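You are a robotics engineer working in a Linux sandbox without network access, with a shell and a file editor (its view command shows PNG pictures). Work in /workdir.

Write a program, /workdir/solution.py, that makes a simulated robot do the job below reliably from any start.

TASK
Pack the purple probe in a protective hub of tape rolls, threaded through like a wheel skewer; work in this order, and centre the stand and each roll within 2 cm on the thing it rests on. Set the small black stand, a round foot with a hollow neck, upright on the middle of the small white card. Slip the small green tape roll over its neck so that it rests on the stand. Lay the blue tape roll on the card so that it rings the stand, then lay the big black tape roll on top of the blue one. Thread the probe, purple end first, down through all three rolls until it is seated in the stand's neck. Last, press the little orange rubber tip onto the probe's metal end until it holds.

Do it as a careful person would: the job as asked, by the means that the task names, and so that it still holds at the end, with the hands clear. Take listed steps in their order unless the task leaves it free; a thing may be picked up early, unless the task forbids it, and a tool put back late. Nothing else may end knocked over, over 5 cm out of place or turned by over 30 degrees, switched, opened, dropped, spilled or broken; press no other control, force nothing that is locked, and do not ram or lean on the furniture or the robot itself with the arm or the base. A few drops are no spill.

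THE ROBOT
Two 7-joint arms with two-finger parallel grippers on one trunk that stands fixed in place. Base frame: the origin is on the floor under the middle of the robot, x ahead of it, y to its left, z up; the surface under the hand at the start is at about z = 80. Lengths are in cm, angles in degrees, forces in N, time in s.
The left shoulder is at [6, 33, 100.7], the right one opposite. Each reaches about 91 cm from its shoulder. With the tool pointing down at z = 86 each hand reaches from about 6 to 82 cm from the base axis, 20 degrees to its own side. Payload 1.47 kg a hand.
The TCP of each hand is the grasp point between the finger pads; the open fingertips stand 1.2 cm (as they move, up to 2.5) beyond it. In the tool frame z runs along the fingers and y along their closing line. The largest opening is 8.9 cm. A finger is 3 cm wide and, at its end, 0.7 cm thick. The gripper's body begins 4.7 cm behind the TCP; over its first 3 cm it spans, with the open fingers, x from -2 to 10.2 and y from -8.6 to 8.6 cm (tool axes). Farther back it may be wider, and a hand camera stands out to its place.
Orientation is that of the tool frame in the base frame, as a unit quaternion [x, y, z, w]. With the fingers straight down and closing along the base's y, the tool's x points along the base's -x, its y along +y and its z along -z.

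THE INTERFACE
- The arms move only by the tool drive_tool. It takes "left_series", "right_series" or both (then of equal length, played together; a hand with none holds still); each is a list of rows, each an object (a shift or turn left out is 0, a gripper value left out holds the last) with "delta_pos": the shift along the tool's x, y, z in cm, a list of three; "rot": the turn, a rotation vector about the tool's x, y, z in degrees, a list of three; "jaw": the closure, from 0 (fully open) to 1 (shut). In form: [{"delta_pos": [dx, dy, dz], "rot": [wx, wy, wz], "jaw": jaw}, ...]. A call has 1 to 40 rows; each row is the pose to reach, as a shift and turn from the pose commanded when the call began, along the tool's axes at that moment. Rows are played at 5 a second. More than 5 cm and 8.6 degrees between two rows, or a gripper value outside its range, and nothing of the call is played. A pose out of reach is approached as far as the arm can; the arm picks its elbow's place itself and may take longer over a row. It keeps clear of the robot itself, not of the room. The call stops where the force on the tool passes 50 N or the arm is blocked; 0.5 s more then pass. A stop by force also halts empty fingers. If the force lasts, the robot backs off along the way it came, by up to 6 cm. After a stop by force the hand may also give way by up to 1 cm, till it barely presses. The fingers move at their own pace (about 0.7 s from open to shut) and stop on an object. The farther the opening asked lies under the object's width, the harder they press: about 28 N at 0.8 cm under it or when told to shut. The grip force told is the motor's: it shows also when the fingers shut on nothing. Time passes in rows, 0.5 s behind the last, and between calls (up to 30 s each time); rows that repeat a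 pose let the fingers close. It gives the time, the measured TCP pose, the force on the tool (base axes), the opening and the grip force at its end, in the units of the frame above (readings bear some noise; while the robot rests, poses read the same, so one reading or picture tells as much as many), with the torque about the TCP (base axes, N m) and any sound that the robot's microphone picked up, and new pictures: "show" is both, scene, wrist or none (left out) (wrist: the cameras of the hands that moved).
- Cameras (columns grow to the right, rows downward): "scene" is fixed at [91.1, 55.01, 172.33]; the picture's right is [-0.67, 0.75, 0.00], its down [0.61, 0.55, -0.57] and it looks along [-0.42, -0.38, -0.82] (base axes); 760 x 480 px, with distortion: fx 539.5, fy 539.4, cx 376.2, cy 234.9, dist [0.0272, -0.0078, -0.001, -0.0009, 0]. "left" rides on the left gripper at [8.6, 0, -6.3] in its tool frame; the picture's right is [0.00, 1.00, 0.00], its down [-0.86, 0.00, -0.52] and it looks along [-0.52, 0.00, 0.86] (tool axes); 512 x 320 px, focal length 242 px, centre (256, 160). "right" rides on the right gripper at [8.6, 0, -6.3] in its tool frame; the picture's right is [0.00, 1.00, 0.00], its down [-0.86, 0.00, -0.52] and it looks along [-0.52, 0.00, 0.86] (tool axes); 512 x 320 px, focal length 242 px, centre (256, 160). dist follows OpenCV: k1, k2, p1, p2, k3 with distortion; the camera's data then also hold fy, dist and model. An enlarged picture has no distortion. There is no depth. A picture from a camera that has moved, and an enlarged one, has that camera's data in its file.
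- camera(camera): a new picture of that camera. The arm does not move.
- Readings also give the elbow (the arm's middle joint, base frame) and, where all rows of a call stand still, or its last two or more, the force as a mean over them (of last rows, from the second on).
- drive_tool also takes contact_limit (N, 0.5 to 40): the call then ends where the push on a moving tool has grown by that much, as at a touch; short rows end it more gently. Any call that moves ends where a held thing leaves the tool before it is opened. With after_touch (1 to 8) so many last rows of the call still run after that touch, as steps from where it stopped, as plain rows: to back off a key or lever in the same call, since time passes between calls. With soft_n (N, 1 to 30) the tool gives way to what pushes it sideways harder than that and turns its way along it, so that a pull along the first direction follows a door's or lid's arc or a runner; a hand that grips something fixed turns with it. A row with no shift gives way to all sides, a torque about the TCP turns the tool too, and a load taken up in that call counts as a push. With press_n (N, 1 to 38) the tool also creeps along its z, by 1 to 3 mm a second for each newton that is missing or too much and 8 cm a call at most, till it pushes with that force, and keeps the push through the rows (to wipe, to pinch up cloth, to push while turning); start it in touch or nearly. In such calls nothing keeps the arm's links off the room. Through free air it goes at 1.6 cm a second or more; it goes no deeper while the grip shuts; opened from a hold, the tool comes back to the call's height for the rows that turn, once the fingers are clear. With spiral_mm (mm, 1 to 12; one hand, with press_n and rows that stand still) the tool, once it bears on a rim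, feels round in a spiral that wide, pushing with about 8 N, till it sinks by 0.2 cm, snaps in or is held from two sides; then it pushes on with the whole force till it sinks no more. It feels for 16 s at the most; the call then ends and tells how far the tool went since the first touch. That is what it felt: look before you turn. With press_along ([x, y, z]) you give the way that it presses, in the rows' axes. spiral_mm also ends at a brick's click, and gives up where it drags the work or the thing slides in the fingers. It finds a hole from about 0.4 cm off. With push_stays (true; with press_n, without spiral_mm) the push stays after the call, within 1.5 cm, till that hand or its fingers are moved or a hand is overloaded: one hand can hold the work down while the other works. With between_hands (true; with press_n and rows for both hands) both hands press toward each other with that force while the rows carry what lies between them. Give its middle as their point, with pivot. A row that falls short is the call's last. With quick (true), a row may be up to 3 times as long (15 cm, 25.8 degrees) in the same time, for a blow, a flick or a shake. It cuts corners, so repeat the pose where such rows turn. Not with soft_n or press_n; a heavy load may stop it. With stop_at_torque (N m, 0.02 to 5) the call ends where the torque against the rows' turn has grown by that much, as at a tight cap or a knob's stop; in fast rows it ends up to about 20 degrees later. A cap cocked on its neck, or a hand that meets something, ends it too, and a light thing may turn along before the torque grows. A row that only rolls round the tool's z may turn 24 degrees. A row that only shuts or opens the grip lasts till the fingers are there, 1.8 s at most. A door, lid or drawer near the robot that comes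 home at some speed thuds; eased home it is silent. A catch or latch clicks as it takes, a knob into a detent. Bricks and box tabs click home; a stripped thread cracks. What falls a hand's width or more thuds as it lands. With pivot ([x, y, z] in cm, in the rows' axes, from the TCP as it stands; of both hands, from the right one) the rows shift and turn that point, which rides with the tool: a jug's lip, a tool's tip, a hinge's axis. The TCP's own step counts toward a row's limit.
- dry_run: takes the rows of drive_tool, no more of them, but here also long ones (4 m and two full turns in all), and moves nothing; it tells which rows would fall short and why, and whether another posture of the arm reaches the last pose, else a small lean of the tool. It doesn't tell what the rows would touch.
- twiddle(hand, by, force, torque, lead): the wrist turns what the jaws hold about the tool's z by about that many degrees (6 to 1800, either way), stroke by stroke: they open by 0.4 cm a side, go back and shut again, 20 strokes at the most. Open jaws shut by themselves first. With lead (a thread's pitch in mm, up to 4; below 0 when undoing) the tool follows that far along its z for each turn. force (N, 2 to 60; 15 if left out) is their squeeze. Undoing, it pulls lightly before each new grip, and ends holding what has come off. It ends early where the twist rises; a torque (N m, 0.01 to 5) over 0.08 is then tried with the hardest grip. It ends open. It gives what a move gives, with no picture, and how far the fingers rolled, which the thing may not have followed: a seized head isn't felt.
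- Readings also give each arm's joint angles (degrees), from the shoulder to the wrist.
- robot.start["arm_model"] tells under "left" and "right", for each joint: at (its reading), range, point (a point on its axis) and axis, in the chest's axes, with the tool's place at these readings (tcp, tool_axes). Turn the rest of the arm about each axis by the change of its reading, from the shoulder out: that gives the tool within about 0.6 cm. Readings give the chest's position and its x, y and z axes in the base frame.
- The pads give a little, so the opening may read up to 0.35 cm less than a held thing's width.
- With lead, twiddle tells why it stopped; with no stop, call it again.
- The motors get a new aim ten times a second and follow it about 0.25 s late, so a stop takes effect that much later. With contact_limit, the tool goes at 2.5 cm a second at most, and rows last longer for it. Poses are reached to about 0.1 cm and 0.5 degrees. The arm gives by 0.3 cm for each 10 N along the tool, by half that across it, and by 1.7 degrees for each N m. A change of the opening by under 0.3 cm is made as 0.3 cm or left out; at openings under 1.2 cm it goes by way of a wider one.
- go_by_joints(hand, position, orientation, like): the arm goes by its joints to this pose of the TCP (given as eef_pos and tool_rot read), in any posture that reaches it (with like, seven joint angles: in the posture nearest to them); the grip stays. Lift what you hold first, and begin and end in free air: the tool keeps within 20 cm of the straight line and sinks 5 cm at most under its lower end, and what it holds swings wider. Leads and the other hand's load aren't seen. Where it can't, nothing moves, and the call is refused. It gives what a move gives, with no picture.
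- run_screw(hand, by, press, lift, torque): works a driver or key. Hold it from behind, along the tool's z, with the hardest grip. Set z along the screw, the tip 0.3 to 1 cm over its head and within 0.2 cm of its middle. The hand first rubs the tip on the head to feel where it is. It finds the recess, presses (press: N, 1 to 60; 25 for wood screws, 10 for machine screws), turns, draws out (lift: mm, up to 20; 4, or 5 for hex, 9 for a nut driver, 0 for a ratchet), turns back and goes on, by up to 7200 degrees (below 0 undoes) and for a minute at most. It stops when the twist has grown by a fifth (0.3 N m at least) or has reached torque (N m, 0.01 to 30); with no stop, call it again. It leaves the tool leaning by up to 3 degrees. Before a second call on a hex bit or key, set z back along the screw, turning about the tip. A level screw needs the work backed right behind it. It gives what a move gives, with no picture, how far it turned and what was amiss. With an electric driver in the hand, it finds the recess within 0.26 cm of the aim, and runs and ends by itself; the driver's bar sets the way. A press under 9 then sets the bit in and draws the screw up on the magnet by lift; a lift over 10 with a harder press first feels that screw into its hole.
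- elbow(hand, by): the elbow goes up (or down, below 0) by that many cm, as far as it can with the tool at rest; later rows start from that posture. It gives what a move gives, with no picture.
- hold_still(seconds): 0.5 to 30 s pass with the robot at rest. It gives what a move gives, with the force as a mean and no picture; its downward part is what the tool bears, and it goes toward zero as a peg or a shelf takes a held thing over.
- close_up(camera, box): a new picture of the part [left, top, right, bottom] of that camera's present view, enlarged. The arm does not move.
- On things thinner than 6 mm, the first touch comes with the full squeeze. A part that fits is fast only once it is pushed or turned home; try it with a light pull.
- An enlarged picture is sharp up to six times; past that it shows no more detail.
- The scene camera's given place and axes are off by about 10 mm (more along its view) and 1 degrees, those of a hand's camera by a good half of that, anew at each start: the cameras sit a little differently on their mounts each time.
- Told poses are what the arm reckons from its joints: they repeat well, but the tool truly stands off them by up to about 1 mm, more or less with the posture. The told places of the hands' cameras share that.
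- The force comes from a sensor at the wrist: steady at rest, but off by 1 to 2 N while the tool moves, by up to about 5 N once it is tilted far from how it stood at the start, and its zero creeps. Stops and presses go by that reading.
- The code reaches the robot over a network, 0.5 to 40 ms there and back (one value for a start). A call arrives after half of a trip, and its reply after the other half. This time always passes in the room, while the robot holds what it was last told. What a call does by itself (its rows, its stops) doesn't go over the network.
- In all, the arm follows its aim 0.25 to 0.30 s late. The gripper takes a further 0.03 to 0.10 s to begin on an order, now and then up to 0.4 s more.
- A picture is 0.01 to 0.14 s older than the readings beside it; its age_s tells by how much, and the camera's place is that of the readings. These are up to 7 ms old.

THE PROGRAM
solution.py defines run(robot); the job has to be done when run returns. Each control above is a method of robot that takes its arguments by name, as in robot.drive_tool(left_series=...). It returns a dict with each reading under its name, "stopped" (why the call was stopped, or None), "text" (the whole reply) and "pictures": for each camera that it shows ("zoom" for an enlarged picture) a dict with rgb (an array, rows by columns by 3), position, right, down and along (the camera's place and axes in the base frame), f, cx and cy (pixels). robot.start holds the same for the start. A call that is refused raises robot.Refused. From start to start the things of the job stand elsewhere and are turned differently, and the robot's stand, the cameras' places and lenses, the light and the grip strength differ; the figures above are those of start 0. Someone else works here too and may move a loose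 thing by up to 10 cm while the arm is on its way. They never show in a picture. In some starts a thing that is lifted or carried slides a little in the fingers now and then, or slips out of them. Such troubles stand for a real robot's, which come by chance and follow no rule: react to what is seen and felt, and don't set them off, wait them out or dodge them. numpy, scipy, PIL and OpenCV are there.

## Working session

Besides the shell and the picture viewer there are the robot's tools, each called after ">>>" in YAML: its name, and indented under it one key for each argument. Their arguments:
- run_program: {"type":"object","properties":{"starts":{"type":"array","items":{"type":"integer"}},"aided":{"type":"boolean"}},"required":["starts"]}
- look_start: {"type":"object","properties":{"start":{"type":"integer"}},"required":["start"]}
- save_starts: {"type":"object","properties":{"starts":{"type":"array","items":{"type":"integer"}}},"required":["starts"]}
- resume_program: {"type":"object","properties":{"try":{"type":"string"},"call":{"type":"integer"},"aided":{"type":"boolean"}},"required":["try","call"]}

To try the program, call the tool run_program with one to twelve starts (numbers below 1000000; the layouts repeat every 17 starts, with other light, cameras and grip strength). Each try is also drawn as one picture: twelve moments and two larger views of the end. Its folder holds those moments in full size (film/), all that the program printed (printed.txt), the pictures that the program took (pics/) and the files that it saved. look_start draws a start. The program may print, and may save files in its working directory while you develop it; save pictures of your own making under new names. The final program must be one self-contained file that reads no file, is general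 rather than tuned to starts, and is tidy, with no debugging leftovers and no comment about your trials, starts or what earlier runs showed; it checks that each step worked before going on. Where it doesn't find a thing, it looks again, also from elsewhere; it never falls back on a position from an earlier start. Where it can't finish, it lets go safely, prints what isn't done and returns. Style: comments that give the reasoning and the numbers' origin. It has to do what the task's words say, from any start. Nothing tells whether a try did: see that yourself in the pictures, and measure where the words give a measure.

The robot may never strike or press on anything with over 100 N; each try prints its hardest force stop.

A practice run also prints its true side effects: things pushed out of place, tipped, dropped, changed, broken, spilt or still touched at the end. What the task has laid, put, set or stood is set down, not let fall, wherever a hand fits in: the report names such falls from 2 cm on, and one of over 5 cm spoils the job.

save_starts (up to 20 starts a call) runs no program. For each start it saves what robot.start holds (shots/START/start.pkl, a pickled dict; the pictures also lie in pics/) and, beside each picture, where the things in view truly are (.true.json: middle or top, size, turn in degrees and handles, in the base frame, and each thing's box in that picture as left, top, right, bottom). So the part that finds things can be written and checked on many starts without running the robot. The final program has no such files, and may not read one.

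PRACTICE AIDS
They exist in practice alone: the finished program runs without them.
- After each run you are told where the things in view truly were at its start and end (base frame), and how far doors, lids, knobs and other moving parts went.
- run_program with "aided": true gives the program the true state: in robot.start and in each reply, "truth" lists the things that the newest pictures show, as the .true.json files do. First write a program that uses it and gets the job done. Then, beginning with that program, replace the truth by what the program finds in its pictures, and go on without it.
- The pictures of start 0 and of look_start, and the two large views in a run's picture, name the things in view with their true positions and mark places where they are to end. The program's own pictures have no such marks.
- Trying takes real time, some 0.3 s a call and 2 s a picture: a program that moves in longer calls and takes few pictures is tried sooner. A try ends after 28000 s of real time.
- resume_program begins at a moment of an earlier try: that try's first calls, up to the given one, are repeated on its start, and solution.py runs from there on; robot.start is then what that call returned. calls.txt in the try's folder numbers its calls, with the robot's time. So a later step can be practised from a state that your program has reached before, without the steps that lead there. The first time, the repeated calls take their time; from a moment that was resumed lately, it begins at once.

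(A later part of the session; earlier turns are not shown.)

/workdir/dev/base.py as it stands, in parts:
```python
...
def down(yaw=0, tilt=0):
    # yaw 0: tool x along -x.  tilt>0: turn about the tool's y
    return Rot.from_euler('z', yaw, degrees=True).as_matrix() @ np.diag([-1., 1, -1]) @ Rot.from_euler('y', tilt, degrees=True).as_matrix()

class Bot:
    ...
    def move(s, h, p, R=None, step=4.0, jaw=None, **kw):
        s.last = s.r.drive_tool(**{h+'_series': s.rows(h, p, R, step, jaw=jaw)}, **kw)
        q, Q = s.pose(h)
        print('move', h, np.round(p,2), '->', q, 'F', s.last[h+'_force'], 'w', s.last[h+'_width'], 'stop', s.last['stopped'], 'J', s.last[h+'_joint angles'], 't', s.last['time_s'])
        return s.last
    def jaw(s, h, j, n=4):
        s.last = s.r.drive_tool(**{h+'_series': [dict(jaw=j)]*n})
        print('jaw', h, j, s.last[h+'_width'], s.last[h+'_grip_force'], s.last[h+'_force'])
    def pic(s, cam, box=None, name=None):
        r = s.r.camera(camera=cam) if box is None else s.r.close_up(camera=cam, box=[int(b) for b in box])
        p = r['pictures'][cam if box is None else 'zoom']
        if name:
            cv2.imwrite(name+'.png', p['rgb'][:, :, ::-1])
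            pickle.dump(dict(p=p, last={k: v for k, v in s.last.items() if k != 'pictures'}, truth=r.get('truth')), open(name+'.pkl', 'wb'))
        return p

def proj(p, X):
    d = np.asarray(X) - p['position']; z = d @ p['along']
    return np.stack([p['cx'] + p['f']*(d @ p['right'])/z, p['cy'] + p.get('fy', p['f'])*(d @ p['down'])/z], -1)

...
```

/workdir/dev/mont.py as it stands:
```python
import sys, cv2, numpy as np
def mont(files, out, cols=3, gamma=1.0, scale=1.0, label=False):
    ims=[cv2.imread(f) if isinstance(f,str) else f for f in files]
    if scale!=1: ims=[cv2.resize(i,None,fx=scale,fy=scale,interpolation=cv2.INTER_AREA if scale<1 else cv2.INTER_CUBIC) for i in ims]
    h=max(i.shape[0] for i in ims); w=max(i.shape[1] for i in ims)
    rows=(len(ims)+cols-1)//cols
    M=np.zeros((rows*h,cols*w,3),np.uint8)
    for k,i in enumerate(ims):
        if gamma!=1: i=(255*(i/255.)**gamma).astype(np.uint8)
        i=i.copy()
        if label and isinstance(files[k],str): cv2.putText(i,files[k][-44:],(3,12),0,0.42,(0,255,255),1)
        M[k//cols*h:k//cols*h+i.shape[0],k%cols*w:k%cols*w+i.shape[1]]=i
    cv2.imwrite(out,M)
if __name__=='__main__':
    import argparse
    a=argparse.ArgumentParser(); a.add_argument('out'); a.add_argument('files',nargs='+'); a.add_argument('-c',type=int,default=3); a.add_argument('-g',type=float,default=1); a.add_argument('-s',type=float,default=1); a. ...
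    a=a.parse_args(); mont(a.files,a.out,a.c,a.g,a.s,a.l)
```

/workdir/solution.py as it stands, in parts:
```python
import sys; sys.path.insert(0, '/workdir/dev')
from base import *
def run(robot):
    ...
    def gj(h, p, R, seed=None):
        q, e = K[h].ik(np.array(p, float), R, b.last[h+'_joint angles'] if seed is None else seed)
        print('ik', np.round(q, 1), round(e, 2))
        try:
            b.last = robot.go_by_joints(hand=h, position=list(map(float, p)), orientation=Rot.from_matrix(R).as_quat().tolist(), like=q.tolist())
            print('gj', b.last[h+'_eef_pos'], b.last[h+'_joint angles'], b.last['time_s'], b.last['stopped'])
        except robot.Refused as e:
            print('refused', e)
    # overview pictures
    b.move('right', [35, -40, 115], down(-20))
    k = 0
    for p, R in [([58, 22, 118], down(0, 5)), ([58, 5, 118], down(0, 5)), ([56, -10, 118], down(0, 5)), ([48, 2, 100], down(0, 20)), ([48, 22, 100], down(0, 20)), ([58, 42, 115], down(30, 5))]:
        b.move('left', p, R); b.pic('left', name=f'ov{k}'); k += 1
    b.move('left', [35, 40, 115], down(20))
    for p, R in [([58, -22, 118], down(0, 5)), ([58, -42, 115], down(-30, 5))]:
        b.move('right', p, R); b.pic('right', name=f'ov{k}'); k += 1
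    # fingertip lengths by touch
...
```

>>> run_program:
  starts: [13]
  aided: true

```text
start 13: the program ran to its end; ended at 84 s after 69 calls; force stops 0; side effects: none; picture: runs/003_start13/film.png
truly, at the start (base frame, cm): probe stand middle [71.5, -0.3, 82.7], turned 135.0 degrees; test log card middle [53.0, -4.8, 80.0], turned 51.0 degrees; insulating tape middle [57.2, 11.3, 80.9], turned -84.0 degrees; masking tape middle [57.5, 42.7, 81.2], turned 77.0 degrees; duct tape middle [56.7, -39.1, 82.4], turned -18.0 degrees; touch probe middle [45.6, -20.0, 80.8], turned -90.0 degrees; probe stand well top [71.5, -0.3, 80.8], turned 135.0 degrees; rubber tip middle [63.0, -12.0, 81.1], turned -90.0 degrees; plus jog button middle [69.2, 27.3, 85.6], slid to -0.0 (shut 0.0, open 0.4); minus jog button middle [69.2, 31.3, 85.6], slid to -0.0 (shut 0.0, open 0.4); meter switch middle [71.3, -26.7, 85.7], turned to 60.0 degrees (shut 0.0, open 60.0); stop knob middle [74.3, 24.9, 87.9], slid to 0.0 (shut 0.0, open 0.8); log button middle [68.7, -33.5, 85.2], slid to -0.0 (shut 0.0, open 0.4); sweep button middle [69.2, 35.7, 85.6], slid to -0.0 (shut 0.0, open 0.4); tare button middle [72.5, -31.3, 85.2], slid to -0.0 (shut 0.0, open 0.4); home button middle [69.2, 39.7, 85.6], slid to -0.0 (shut 0.0, open 0.4)
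truly, at the end (base frame, cm): probe stand middle [71.5, -0.3, 82.7], turned 135.0 degrees; test log card middle [53.0, -4.8, 80.0], turned 51.0 degrees; insulating tape middle [57.2, 11.3, 80.9], turned -84.0 degrees; masking tape middle [57.5, 42.7, 81.2], turned 77.0 degrees; duct tape middle [56.7, -39.1, 82.4], turned -18.0 degrees; touch probe middle [45.6, -20.0, 80.8], turned -90.0 degrees; probe stand well top [71.5, -0.3, 80.8], turned 135.0 degrees; rubber tip middle [63.0, -12.0, 81.1], turned -90.0 degrees; meter switch middle [71.3, -26.7, 85.7], turned to 60.0 degrees (shut 0.0, open 60.0); log button middle [68.7, -33.5, 85.2], slid to -0.0 (shut 0.0, open 0.4); plus jog button middle [69.2, 27.3, 85.6], slid to -0.0 (shut 0.0, open 0.4); tare button middle [72.5, -31.3, 85.2], slid to -0.0 (shut 0.0, open 0.4); minus jog button middle [69.2, 31.3, 85.6], slid to -0.0 (shut 0.0, open 0.4); stop knob middle [74.3, 24.9, 87.9], slid to 0.0 (shut 0.0, open 0.8); sweep button middle [69.2, 35.7, 85.6], slid to -0.0 (shut 0.0, open 0.4); clear button middle [72.5, -35.7, 85.2], slid to -0.0 (shut 0.0, open 0.4)
truly, parts that move: plus jog button slides from 0 (shut) to 4 (open) mm: -0 at the start, -0 to -0 on the way, -0 at the end; minus jog button slides from 0 (shut) to 4 (open) mm: -0 at the start, -0 to -0 on the way, -0 at the end; meter switch turns from 0 (shut) to 60 (open) degrees: 60 at the start, 60 to 60 on the way, 60 at the end; stop knob slides from 0 (shut) to 8 (open) mm: 0 at the start, 0 to 0 on the way, 0 at the end; log button slides from 0 (shut) to 4 (open) mm: -0 at the start, -0 to -0 on the way, -0 at the end; sweep button slides from 0 (shut) to 4 (open) mm: -0 at the start, -0 to -0 on the way, -0 at the end; tare button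 slides from 0 (shut) to 4 (open) mm: -0 at the start, -0 to -0 on the way, -0 at the end; home button slides from 0 (shut) to 4 (open) mm: -0 at the start, -0 to -0 on the way, -0 at the end
 [ 48.  -29.   83.2] -> [ 48.03 -28.97  83.19] F [-0.4, 0.2, 0.8] w 1.79 stop None J [103.9, -28.1, -97.2, 135.1, -38.8, 48.2, -126.3] t 50.9
move right [ 48.  -29.   80.5] -> [ 48.01 -29.03  82.5 ] F [-0.4, -0.3, 1.0] w 1.79 stop stopped in row 6 (right hand): the force on the tool changed by as much as was asked; the commanded pose now lies on the row's line, as far along as the tool got J [105.4, -28.5, -99.1, 135.3, -39.8, 47.3, -125.7] t 52.7
move right [ 48 -29  84] -> [ 48.01 -28.96  84.04] F [-0.2, 0.0, 0.2] w 1.79 stop None J [101.7, -27.9, -94.6, 135.1, -37.9, 49.1, -126.3] t 53.4
jaw right 0.9 0.8 0.1 [-0.1, -0.1, 0.2]
move right [ 48.  -29.   83.2] -> [ 47.97 -29.04  83.18] F [-0.2, -0.1, 0.4] w 0.8 stop None J [103.4, -28.1, -97.0, 135.4, -39.0, 47.9, -125.8] t 55.8
move right [ 48.  -29.   80.5] -> [ 47.98 -28.98  82.5 ] F [-0.1, 0.0, 1.0] w 0.8 stop stopped in row 7 (right hand): the force on the tool changed by as much as was asked; the commanded pose now lies on the row's line, as far along as the tool got J [105.2, -28.6, -99.0, 135.5, -40.0, 47.2, -125.5] t 57.8
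move right [ 48 -29  84] -> [ 48.04 -29.02  84.01] F [-0.2, 0.3, 0.1] w 0.8 stop None J [102.3, -28.0, -95.0, 134.7, -38.1, 49.7, -126.2] t 58.5
jaw right 1.0 0.0 22.8 [-0.3, 0.3, -0.1]
move right [ 48.  -29.   83.2] -> [ 47.97 -28.95  83.14] F [0.1, 0.3, 0.6] w 0.0 stop None J [103.6, -28.4, -96.9, 135.4, -39.3, 48.0, -125.9] t 60.9
move right [ 48.  -29.   80.5] -> [ 48.   -28.98  82.43] F [-0.1, 0.3, 0.9] w 0.0 stop stopped in row 7 (right hand): the force on the tool changed by as much as was asked; the commanded pose now lies on the row's line, as far along as the tool got J [105.3, -28.7, -99.1, 135.5, -40.3, 47.0, -125.4] t 62.9
move right [ 48 -29  84] -> [ 47.94 -29.01  83.92] F [-0.3, 0.3, -0.2] w 0.0 stop None J [101.6, -28.1, -94.6, 135.3, -38.4, 49.0, -126.0] t 63.6
jaw right 0 8.9 0.1 [-0.1, 0.2, 0.3]
move right [ 45 -10  98] -> [ 45.09 -10.08  98.08] F [-0.2, 0.4, 0.6] w 8.9 stop None J [116.6, -23.0, -77.1, 117.7, -24.2, 69.5, -130.5] t 67.4
ik [ 42.2   8.   -0.   95.3 -45.  116.2 126.6] 0.0
gj [45.03, 21.99, 112.02] [37.2, 8.1, 5.5, 95.2, -45.6, 116.6, 126.9] 73.7 None
move right [ 45 -10  98] -> [ 45.02 -10.    97.97] F [0.1, 0.5, 0.8] w 8.9 stop None J [98.1, -8.6, -64.7, 118.6, -8.5, 65.4, -52.5] t 77.2
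jaw right 0 8.9 0.1 [-0.3, 0.0, 0.4]
jaw right 0.3 6.21 0.0 [-0.2, 0.1, 0.4]
jaw right 0.65 3.07 0.1 [-0.3, 0.0, 0.7]
jaw right 0.85 1.28 0.0 [-0.3, 0.0, 0.6]
```

```bash
cd /workdir; cut -c1-230 runs/003_start13/printed.txt | sed 's/the force on the tool changed.*//' | head -48; python3 dev/mont.py pics/a.png runs/003_start13/ov?.png; python3 dev/mont.py pics/b.png runs/003_start13/g*.png -c 3 -g 0.6
```

```text
move right [ 35 -40 115] -> [ 34.91 -40.02 115.02] F [0.0, 0.2, 0.0] w 8.9 stop None J [67.6, -55.5, -38.3, 112.5, -33.4, 112.2, -130.7] t 1.8
move left [ 58  22 118] -> [ 57.93  21.96 118.  ] F [-0.8, 0.0, 0.3] w 8.9 stop None J [27.4, 29.7, -32.4, 42.4, 16.8, 116.2, -175.6] t 3.4
move left [ 58   5 118] -> [ 57.96  16.27 117.96] F [-0.4, 0.1, 0.3] w 8.9 stop None J [22.3, 41.4, -25.1, 19.6, 20.4, 125.1, -166.2] t 4.7
move left [ 56 -10 118] -> [ 57.75  15.37 117.86] F [0.0, 0.2, 0.2] w 8.9 stop None J [24.0, 37.0, -19.1, 27.7, 14.3, 120.9, -164.9] t 5.6
move left [ 48   2 100] -> [ 48.     1.99 100.01] F [0.0, 0.3, 0.5] w 8.9 stop None J [37.6, 24.7, -8.1, 77.7, 13.0, 95.5, -151.1] t 7.7
move left [ 48  22 100] -> [47.91 22.   99.88] F [0.1, 0.2, 0.4] w 8.9 stop None J [24.9, 8.4, -13.8, 100.0, 6.1, 91.5, -170.0] t 9.5
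move left [ 58  42 115] -> [ 58.04  41.94 115.07] F [0.0, -0.1, -0.4] w 8.9 stop None J [9.4, 21.8, -29.8, 59.6, 12.0, 105.8, -166.3] t 11.5
move left [ 35  40 115] -> [ 34.89  40.06 115.06] F [0.2, 0.3, -0.1] w 8.9 stop None J [18.7, -35.1, -20.1, 115.3, -11.5, 98.0, -159.4] t 13.4
move right [ 58 -22 118] -> [ 58.   -22.08 118.3 ] F [0.0, -0.7, 0.7] w 8.9 stop None J [164.0, -39.2, -108.9, 39.5, -39.7, 121.9, -151.6] t 15.6
move right [ 58 -42 115] -> [ 57.93 -41.91 114.98] F [-0.3, -0.1, 0.6] w 8.9 stop None J [128.5, -35.5, -104.9, 58.3, -32.9, 111.5, -140.8] t 17.4
move right [ 48 -29  90] -> [ 48.03 -29.15  89.91] F [-0.3, -0.2, 0.2] w 8.9 stop None J [91.1, -28.2, -80.3, 131.2, -33.3, 59.0, -129.2] t 19.6
jaw right 0 8.9 0.1 [-0.2, 0.1, 0.2]
move right [ 48.  -29.   83.2] -> [ 48.03 -28.98  83.17] F [-0.1, 0.0, 0.3] w 8.9 stop None J [104.1, -27.3, -97.6, 135.3, -37.9, 47.6, -126.9] t 22.0
move right [ 48.  -29.   80.5] -> [ 48.03 -28.94  81.22] F [0.1, -0.1, 0.5] w 8.9 stop stopped in row 15 (right hand): 
out the tool's z of: [320.0, -60.0]
chest position: [-0.01, -0.0, 100.69]
chest axes: [[1.0, 0.0, 0.0], [0.0, 1.0, 0.0], [0.0, 0.0, 1.0]]
stopped in row 15 (right hand): 
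move right [ 48 -29  84] -> [ 47.94 -29.06  84.01] F [0.4, -0.1, 0.3] w 8.9 stop None J [102.1, -27.0, -95.1, 135.0, -37.1, 49.2, -127.3] t 26.5
jaw right 0.15 7.62 0.0 [0.1, 0.1, 0.1]
move right [ 48.  -29.   83.2] -> [ 48.03 -28.99  83.19] F [-0.2, -0.1, 0.2] w 7.62 stop None J [103.9, -27.5, -97.4, 135.3, -38.2, 47.6, -126.7] t 28.8
move right [ 48.  -29.   80.5] -> [ 48.03 -28.96  81.7 ] F [0.0, 0.1, 0.7] w 7.62 stop stopped in row 12 (right hand): 
move right [ 48 -29  84] -> [ 47.92 -29.07  83.97] F [-0.2, 0.2, 0.1] w 7.62 stop None J [101.6, -27.3, -94.8, 135.3, -37.4, 48.7, -127.0] t 32.5
jaw right 0.3 6.21 0.1 [-0.2, 0.2, 0.2]
move right [ 48.  -29.   83.2] -> [ 48.01 -28.94  83.22] F [-0.4, -0.1, -0.2] w 6.21 stop None J [104.1, -27.8, -97.4, 135.1, -38.2, 48.1, -126.7] t 34.8
move right [ 48.  -29.   80.5] -> [ 48.05 -29.03  82.05] F [0.1, 0.2, 0.5] w 6.21 stop stopped in row 10 (right hand): 
move right [ 48 -29  84] -> [ 47.97 -29.04  83.98] F [0.0, 0.2, 0.1] w 6.21 stop None J [101.8, -27.1, -94.8, 135.3, -37.7, 48.7, -126.4] t 38.1
jaw right 0.5 4.42 0.1 [-0.1, -0.2, 0.2]
move right [ 48.  -29.   83.2] -> [ 47.99 -28.95  83.23] F [-0.2, -0.1, 0.4] w 4.42 stop None J [103.8, -27.9, -97.2, 135.2, -38.5, 48.0, -126.5] t 40.5
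move right [ 48.  -29.   80.5] -> [ 48.1  -28.99  82.37] F [-0.6, 0.0, 0.3] w 4.42 stop stopped in row 8 (right hand): 
move right [ 48 -29  84] -> [ 47.86 -28.98  83.95] F [-0.3, -0.1, -0.2] w 4.42 stop None J [101.7, -27.5, -94.7, 135.3, -37.6, 49.0, -126.5] t 43.5
jaw right 0.7 2.69 0.1 [-0.5, 0.2, -0.1]
move right [ 48.  -29.   83.2] -> [ 47.98 -28.98  83.23] F [-0.3, 0.5, 0.5] w 2.69 stop None J [103.8, -28.0, -97.1, 135.2, -38.6, 48.1, -126.4] t 45.8
move right [ 48.  -29.   80.5] -> [ 47.99 -29.    82.47] F [-0.1, -0.1, 0.7] w 2.69 stop stopped in row 7 (right hand): 
move right [ 48 -29  84] -> [ 47.98 -29.01  84.06] F [-0.1, 0.2, 0.4] w 2.69 stop None J [101.8, -27.7, -94.7, 135.0, -37.6, 49.3, -126.5] t 48.5
jaw right 0.8 1.79 0.1 [-0.3, -0.1, 0.3]
move right [ 48.  -29.   83.2] -> [ 48.03 -28.97  83.19] F [-0.4, 0.2, 0.8] w 1.79 stop None J [103.9, -28.1, -97.2, 135.1, -38.8, 48.2, -126.3] t 50.9
move right [ 48.  -29.   80.5] -> [ 48.01 -29.03  82.5 ] F [-0.4, -0.3, 1.0] w 1.79 stop stopped in row 6 (right hand): 
move right [ 48 -29  84] -> [ 48.01 -28.96  84.04] F [-0.2, 0.0, 0.2] w 1.79 stop None J [101.7, -27.9, -94.6, 135.1, -37.9, 49.1, -126.3] t 53.4
jaw right 0.9 0.8 0.1 [-0.1, -0.1, 0.2]
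move right [ 48.  -29.   83.2] -> [ 47.97 -29.04  83.18] F [-0.2, -0.1, 0.4] w 0.8 stop None J [103.4, -28.1, -97.0, 135.4, -39.0, 47.9, -125.8] t 55.8
move right [ 48.  -29.   80.5] -> [ 47.98 -28.98  82.5 ] F [-0.1, 0.0, 1.0] w 0.8 stop stopped in row 7 (right hand): 
move right [ 48 -29  84] -> [ 48.04 -29.02  84.01] F [-0.2, 0.3, 0.1] w 0.8 stop None J [102.3, -28.0, -95.0, 134.7, -38.1, 49.7, -126.2] t 58.5
jaw right 1.0 0.0 22.8 [-0.3, 0.3, -0.1]
move right [ 48.  -29.   83.2] -> [ 47.97 -28.95  83.14] F [0.1, 0.3, 0.6] w 0.0 stop None J [103.6, -28.4, -96.9, 135.4, -39.3, 48.0, -125.9] t 60.9
move right [ 48.  -29.   80.5] -> [ 48.   -28.98  82.43] F [-0.1, 0.3, 0.9] w 0.0 stop stopped in row 7 (right hand): 
move right [ 48 -29  84] -> [ 47.94 -29.01  83.92] F [-0.3, 0.3, -0.2] w 0.0 stop None J [101.6, -28.1, -94.6, 135.3, -38.4, 49.0, -126.0] t 63.6
jaw right 0 8.9 0.1 [-0.1, 0.2, 0.3]
```

View /workdir/pics/a.png

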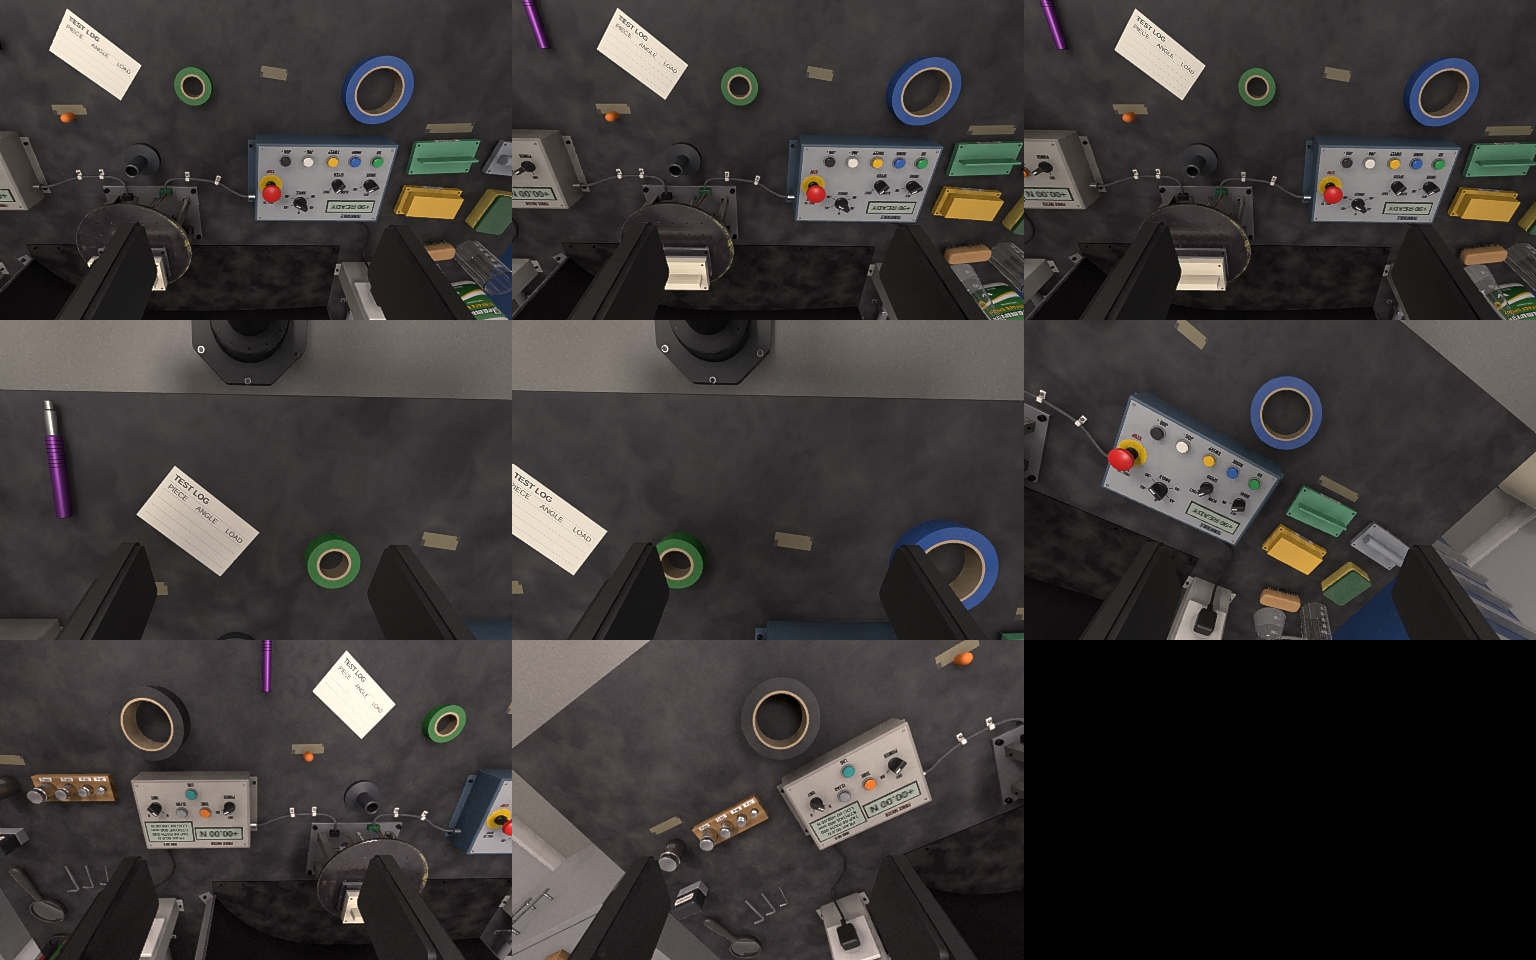

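View /workdir/pics/b.png

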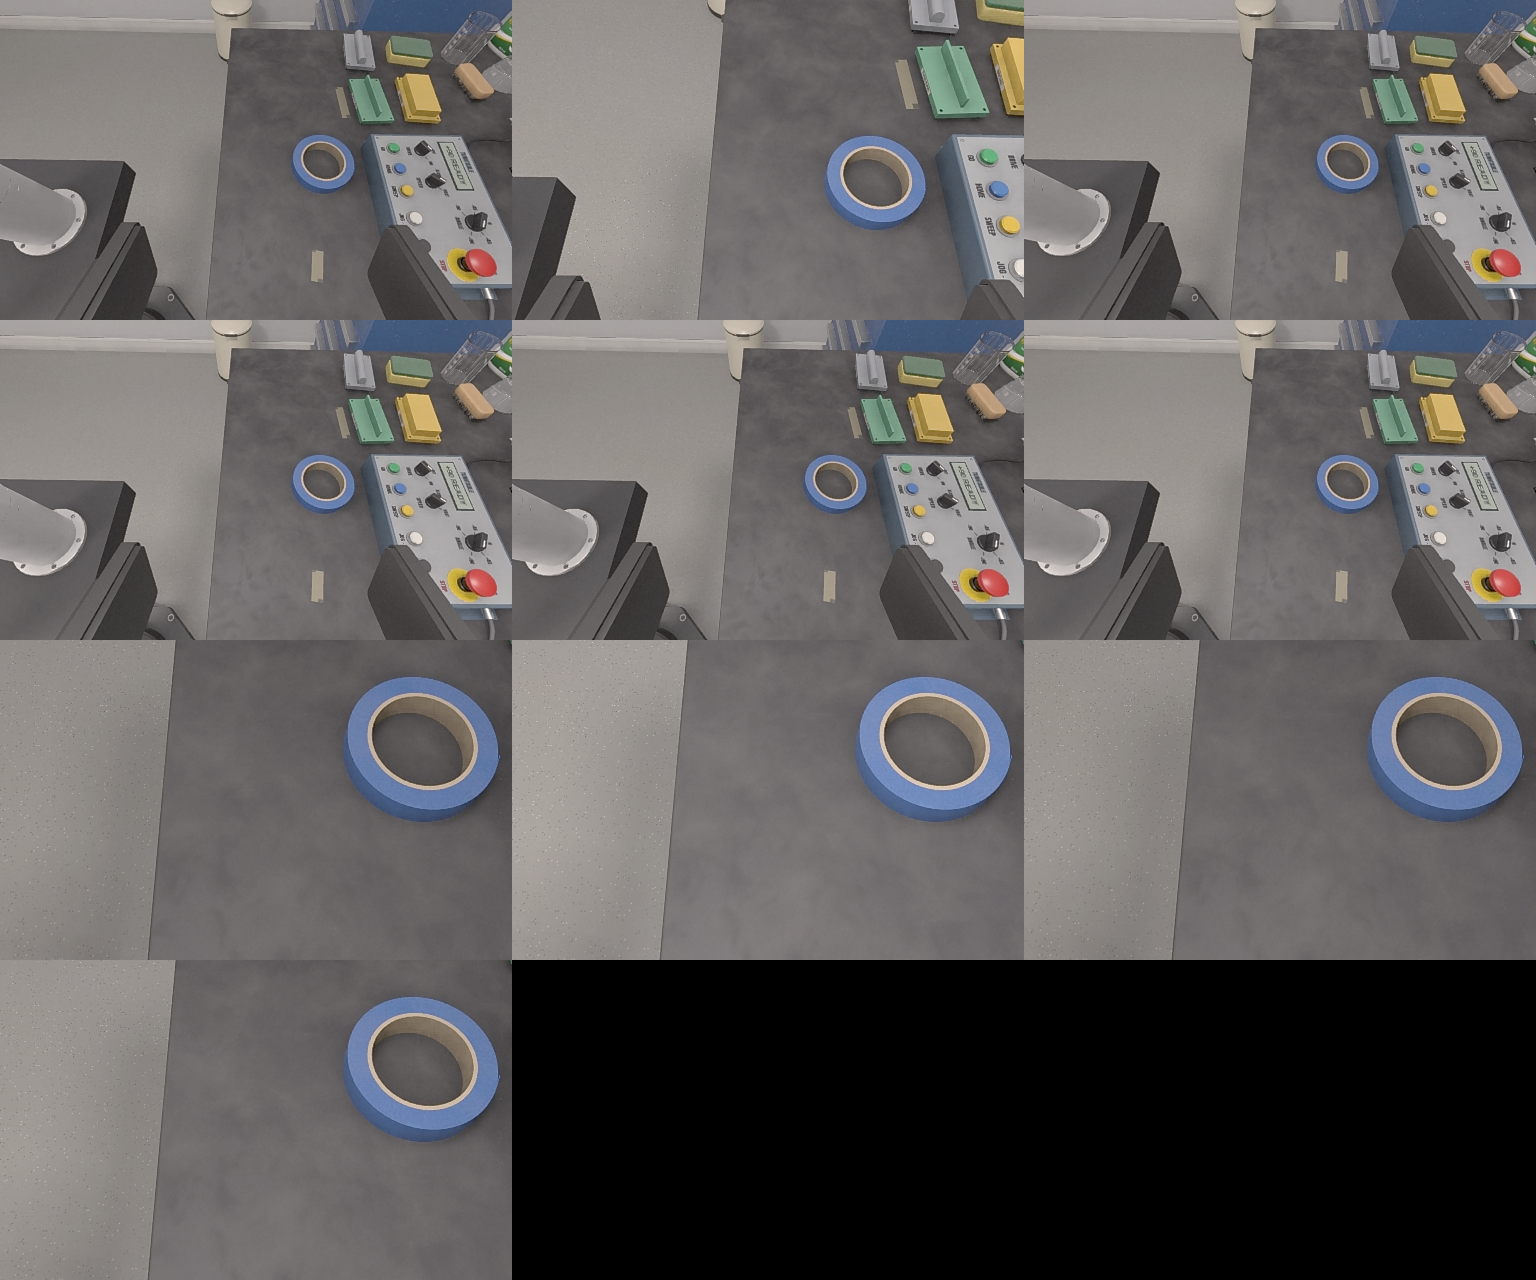

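```bash
cd /workdir; python3 - <<'EOF'
s=open('solution.py').read()
i=s.index('    # overview pictures')
s=s[:i]+'''    b.move('right', [45, -10, 96], down(0))
    gj('left', [45, 20, 98], down(-90, -59), [60, 0, 0, 90, 0, 90, 100])
    b.pic('left', name='g0')
    b.pic('left', [156, 50, 356, 250], name='g0z')
    b.move('right', [45, -10, 96], down(-90))
    for j in [0, 0.65]:
        b.jaw('right', j)
        b.pic('left', name=f'g1_{j}')
        b.pic('left', [176, 80, 336, 180], name=f'g1z_{j}')
    b.move('right', [35, -30, 110], down(-90))
    gj('left', [50, 0, 95], down(0, -59), [60, 0, 0, 90, 0, 90, -100])
    b.pic('left', name='t0')
    b.pic('left', [136, 80, 376, 230], name='t0z')
    gj('left', [58, 35, 100], down(-45, -59), [60, 0, 0, 90, 0, 90, 100])
    b.pic('left', name='t1')
    b.pic('left', [136, 80, 376, 230], name='t1z')
'''
open('solution.py','w').write(s)
EOF
```

```text
(no output)
```

>>> run_program:
  starts: [13]
  aided: true

```text
start 13: the program ran to its end; ended at 23 s after 18 calls; force stops 0; side effects: none; picture: runs/004_start13/film.png
truly, at the start (base frame, cm): probe stand middle [71.5, -0.3, 82.7], turned 135.0 degrees; test log card middle [53.0, -4.8, 80.0], turned 51.0 degrees; insulating tape middle [57.2, 11.3, 80.9], turned -84.0 degrees; masking tape middle [57.5, 42.7, 81.2], turned 77.0 degrees; duct tape middle [56.7, -39.1, 82.4], turned -18.0 degrees; touch probe middle [45.6, -20.0, 80.8], turned -90.0 degrees; probe stand well top [71.5, -0.3, 80.8], turned 135.0 degrees; rubber tip middle [63.0, -12.0, 81.1], turned -90.0 degrees; plus jog button middle [69.2, 27.3, 85.6], slid to -0.0 (shut 0.0, open 0.4); minus jog button middle [69.2, 31.3, 85.6], slid to -0.0 (shut 0.0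, open 0.4); meter switch middle [71.3, -26.7, 85.7], turned to 60.0 degrees (shut 0.0, open 60.0); stop knob middle [74.3, 24.9, 87.9], slid to 0.0 (shut 0.0, open 0.8); log button middle [68.7, -33.5, 85.2], slid to -0.0 (shut 0.0, open 0.4); sweep button middle [69.2, 35.7, 85.6], slid to -0.0 (shut 0.0, open 0.4); tare button middle [72.5, -31.3, 85.2], slid to -0.0 (shut 0.0, open 0.4); home button middle [69.2, 39.7, 85.6], slid to -0.0 (shut 0.0, open 0.4)
truly, at the end (base frame, cm): probe stand middle [71.5, -0.3, 82.7], turned 135.0 degrees; test log card middle [53.0, -4.8, 80.0], turned 51.0 degrees; insulating tape middle [57.2, 11.3, 80.9], turned -84.0 degrees; masking tape middle [57.5, 42.7, 81.2], turned 77.0 degrees; duct tape middle [56.7, -39.1, 82.4], turned -18.0 degrees; touch probe middle [45.6, -20.0, 80.8], turned -90.0 degrees; probe stand well top [71.5, -0.3, 80.8], turned 135.0 degrees; sweep button middle [69.2, 35.7, 85.6], slid to -0.0 (shut 0.0, open 0.4); minus jog button middle [69.2, 31.3, 85.6], slid to -0.0 (shut 0.0, open 0.4); home button middle [69.2, 39.7, 85.6], slid to -0.0 (shut 0.0, open 0.4); plus jog button middle [69.2, 27.3, 85.6], slid to -0.0 (shut 0.0, open 0.4); go button middle [69.2, 43.7, 85.6], slid to -0.0 (shut 0.0, open 0.4); speed dial middle [73.9, 37.3, 86.1], turned to 40.0 degrees (shut -40.0, open 40.0); stop knob middle [74.3, 24.9, 87.9], slid to 0.0 (shut 0.0, open 0.8); angle dial middle [78.1, 30.7, 86.1], turned to 120.0 degrees (shut -120.0, open 120.0); log button middle [68.7, -33.5, 85.2], slid to -0.0 (shut 0.0, open 0.4)
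truly, parts that move: plus jog button slides from 0 (shut) to 4 (open) mm: -0 at the start, -0 to -0 on the way, -0 at the end; minus jog button slides from 0 (shut) to 4 (open) mm: -0 at the start, -0 to -0 on the way, -0 at the end; meter switch turns from 0 (shut) to 60 (open) degrees: 60 at the start, 60 to 60 on the way, 60 at the end; stop knob slides from 0 (shut) to 8 (open) mm: 0 at the start, 0 to 0 on the way, 0 at the end; log button slides from 0 (shut) to 4 (open) mm: -0 at the start, -0 to -0 on the way, -0 at the end; sweep button slides from 0 (shut) to 4 (open) mm: -0 at the start, -0 to -0 on the way, -0 at the end; tare button slides from 0 (shut) to 4 (open) mm: -0 at the start, -0 to -0 on the way, -0 at the end; home button slides from 0 (shut) to 4 (open) mm: -0 at the start, -0 to -0 on the way, -0 at the end
move right [ 45 -10  96] -> [44.93 -9.99 96.08] F [-0.5, 0.4, 0.4] w 8.9 stop None J [115.4, -18.1, -78.7, 120.4, -19.8, 64.7, -134.0] t 1.5
ik [ -9.8  -6.1  -0.  135.3  59.8  77.8  51.4] 0.0
gj [45.02, 20.05, 97.98] [-7.2, -6.0, -2.6, 135.1, 59.4, 77.7, 51.8] 6.1 None
move right [ 45 -10  96] -> [ 45.05 -10.03  95.96] F [-0.6, -0.5, 0.4] w 8.9 stop None J [98.4, -6.5, -66.0, 121.0, -6.7, 61.9, -54.0] t 9.2
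jaw right 0 8.9 0.1 [-0.5, -0.3, 0.4]
jaw right 0.65 3.14 0.0 [-0.4, -0.3, 0.2]
move right [ 35 -30 110] -> [ 34.94 -30.   109.98] F [-0.3, 0.1, 0.3] w 3.14 stop None J [70.6, -52.6, -36.5, 124.9, -28.7, 99.8, -49.1] t 14.5
ik [ 46.8   2.7  -0.  131.6 -93.8  38.8 -56.4] 0.0
gj [49.97, -0.01, 94.97] [32.8, 2.9, 14.3, 131.6, -94.1, 39.5, -56.5] 18.6 None
ik [-18.1  -3.9  -0.  131.4  77.3  51.6  64.4] 0.0
gj [58.03, 35.02, 100.05] [-16.5, -3.8, -1.6, 131.3, 76.9, 51.7, 64.7] 22.8 None
```

```bash
cd /workdir; R=runs/004_start13; python3 dev/mont.py pics/b.png $R/g0.png $R/g0z.png $R/g1_0.png $R/g1z_0.png $R/g1_0.65.png $R/g1z_0.65.png $R/t0.png $R/t0z.png $R/t1.png $R/t1z.png -c 3 -g 0.6
```

```text
(no output)
```

View /workdir/pics/b.png

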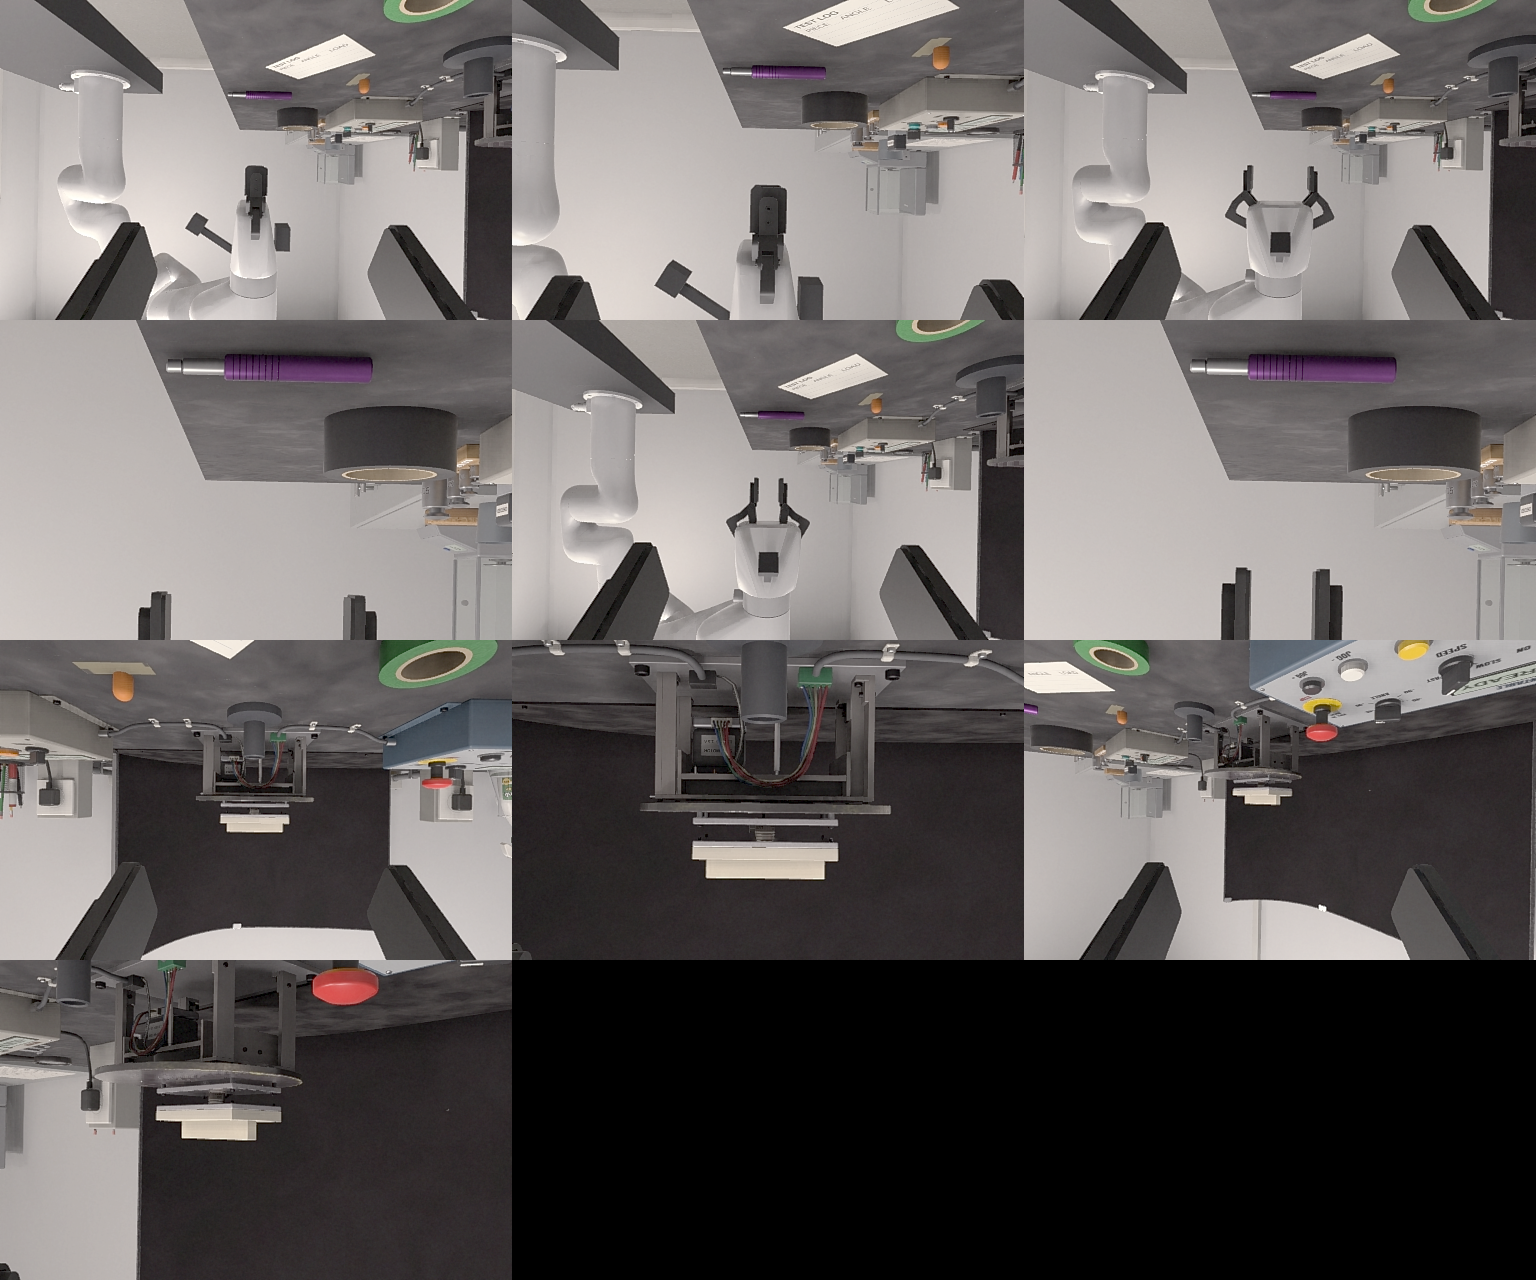

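```bash
cd /workdir; cat > dev/rect.py <<'EOF'
import sys; sys.path.insert(0,'/workdir/dev')
from base import *
def rect(p, O, U, V, ur, vr, s=30, grid=1, gamma=0.6):
    O,U,V=map(lambda a:np.array(a,float),(O,U,V))
    u=np.arange(ur[0],ur[1],1/s); v=np.arange(vr[1],vr[0],-1/s)
    X=O+u[None,:,None]*U+v[:,None,None]*V
    m=proj(p,X).astype(np.float32)-0.5
    im=cv2.remap(p['rgb'][:,:,::-1],m[...,0],m[...,1],cv2.INTER_CUBIC)
    im=(255*(im/255.)**gamma).astype(np.uint8)
    ov=im.copy()
    for a in np.arange(np.ceil(ur[0]/grid)*grid,ur[1],grid):
        x=int(round((a-ur[0])*s)); cv2.line(ov,(x,0),(x,len(v)),(0,255,255),1)
    for a in np.arange(np.ceil(vr[0]/grid)*grid,vr[1],grid):
        y=int(round((vr[1]-a)*s)); cv2.line(ov,(0,y),(len(u),y),(0,255,255),1)
    im=cv2.addWeighted(im,.75,ov,.25,0)
    for a in np.arange(np.ceil(ur[0]/grid)*grid,ur[1],grid):
        x=int(round((a-ur[0])*s)); cv2.putText(im,'%g'%a,(x+1,10),0,0.33,(0,0,255),1)
    for a in np.arange(np.ceil(vr[0]/grid)*grid,vr[1],grid):
        y=int(round((vr[1]-a)*s)); cv2.putText(im,'%g'%a,(1,y-1),0,0.33,(0,0,255),1)
    return im
L=lambda f: pickle.load(open(f+'.pkl','rb'))
EOF
python3 - <<'EOF'
import sys; sys.path.insert(0,'/workdir/dev')
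from rect import *; from mont import mont
R='runs/004_start13/'
ims=[]
for f in ['g0','g1_0','g1_0.65']:
    d=L(R+f); ims.append(rect(d['p'],d['last']['right_eef_pos'],[1,0,0],[0,0,1],(-12,12),(-4,22),s=21))
ims.append(rect(L(R+'t0')['p'],[86,0,0],[0,1,0],[0,0,1],(-13,13),(78,102),s=19))
ims.append(rect(L(R+'t0z')['p'],[71.5,-0.3,0],[0,1,0],[0,0,1],(-5,5),(80,90),s=48))
d=L(R+'g1z_0.65'); ims.append(rect(d['p'],d['last']['right_eef_pos'],[1,0,0],[0,0,1],(-4,4),(-4,4),s=60))
mont(ims,'pics/a.png',3)
R='runs/003_start13/'
ims=[rect(L(R+'ov1')['p'],[0,0,85.2],[0,1,0],[-1,0,0],(10,75),(-100,-55),s=11,grid=2),
rect(L(R+'ov7')['p'],[0,0,84.8],[0,1,0],[-1,0,0],(-75,-10),(-100,-55),s=11,grid=2),
rect(L(R+'ov1')['p'],[0,0,93.5],[0,1,0],[-1,0,0],(-30,35),(-100,-55),s=11,grid=2),
rect(L(R+'ov6')['p'],[0,0,93.5],[0,1,0],[-1,0,0],(-30,35),(-100,-55),s=11,grid=2),
rect(L(R+'ov5')['p'],[0,0,80],[0,1,0],[-1,0,0],(10,75),(-100,-55),s=11,grid=2),
rect(L(R+'ov6')['p'],[0,0,80],[0,1,0],[-1,0,0],(-45,20),(-100,-55),s=11,grid=2)]
mont(ims,'pics/b.png',2)
EOF
```

```text
(no output)
```

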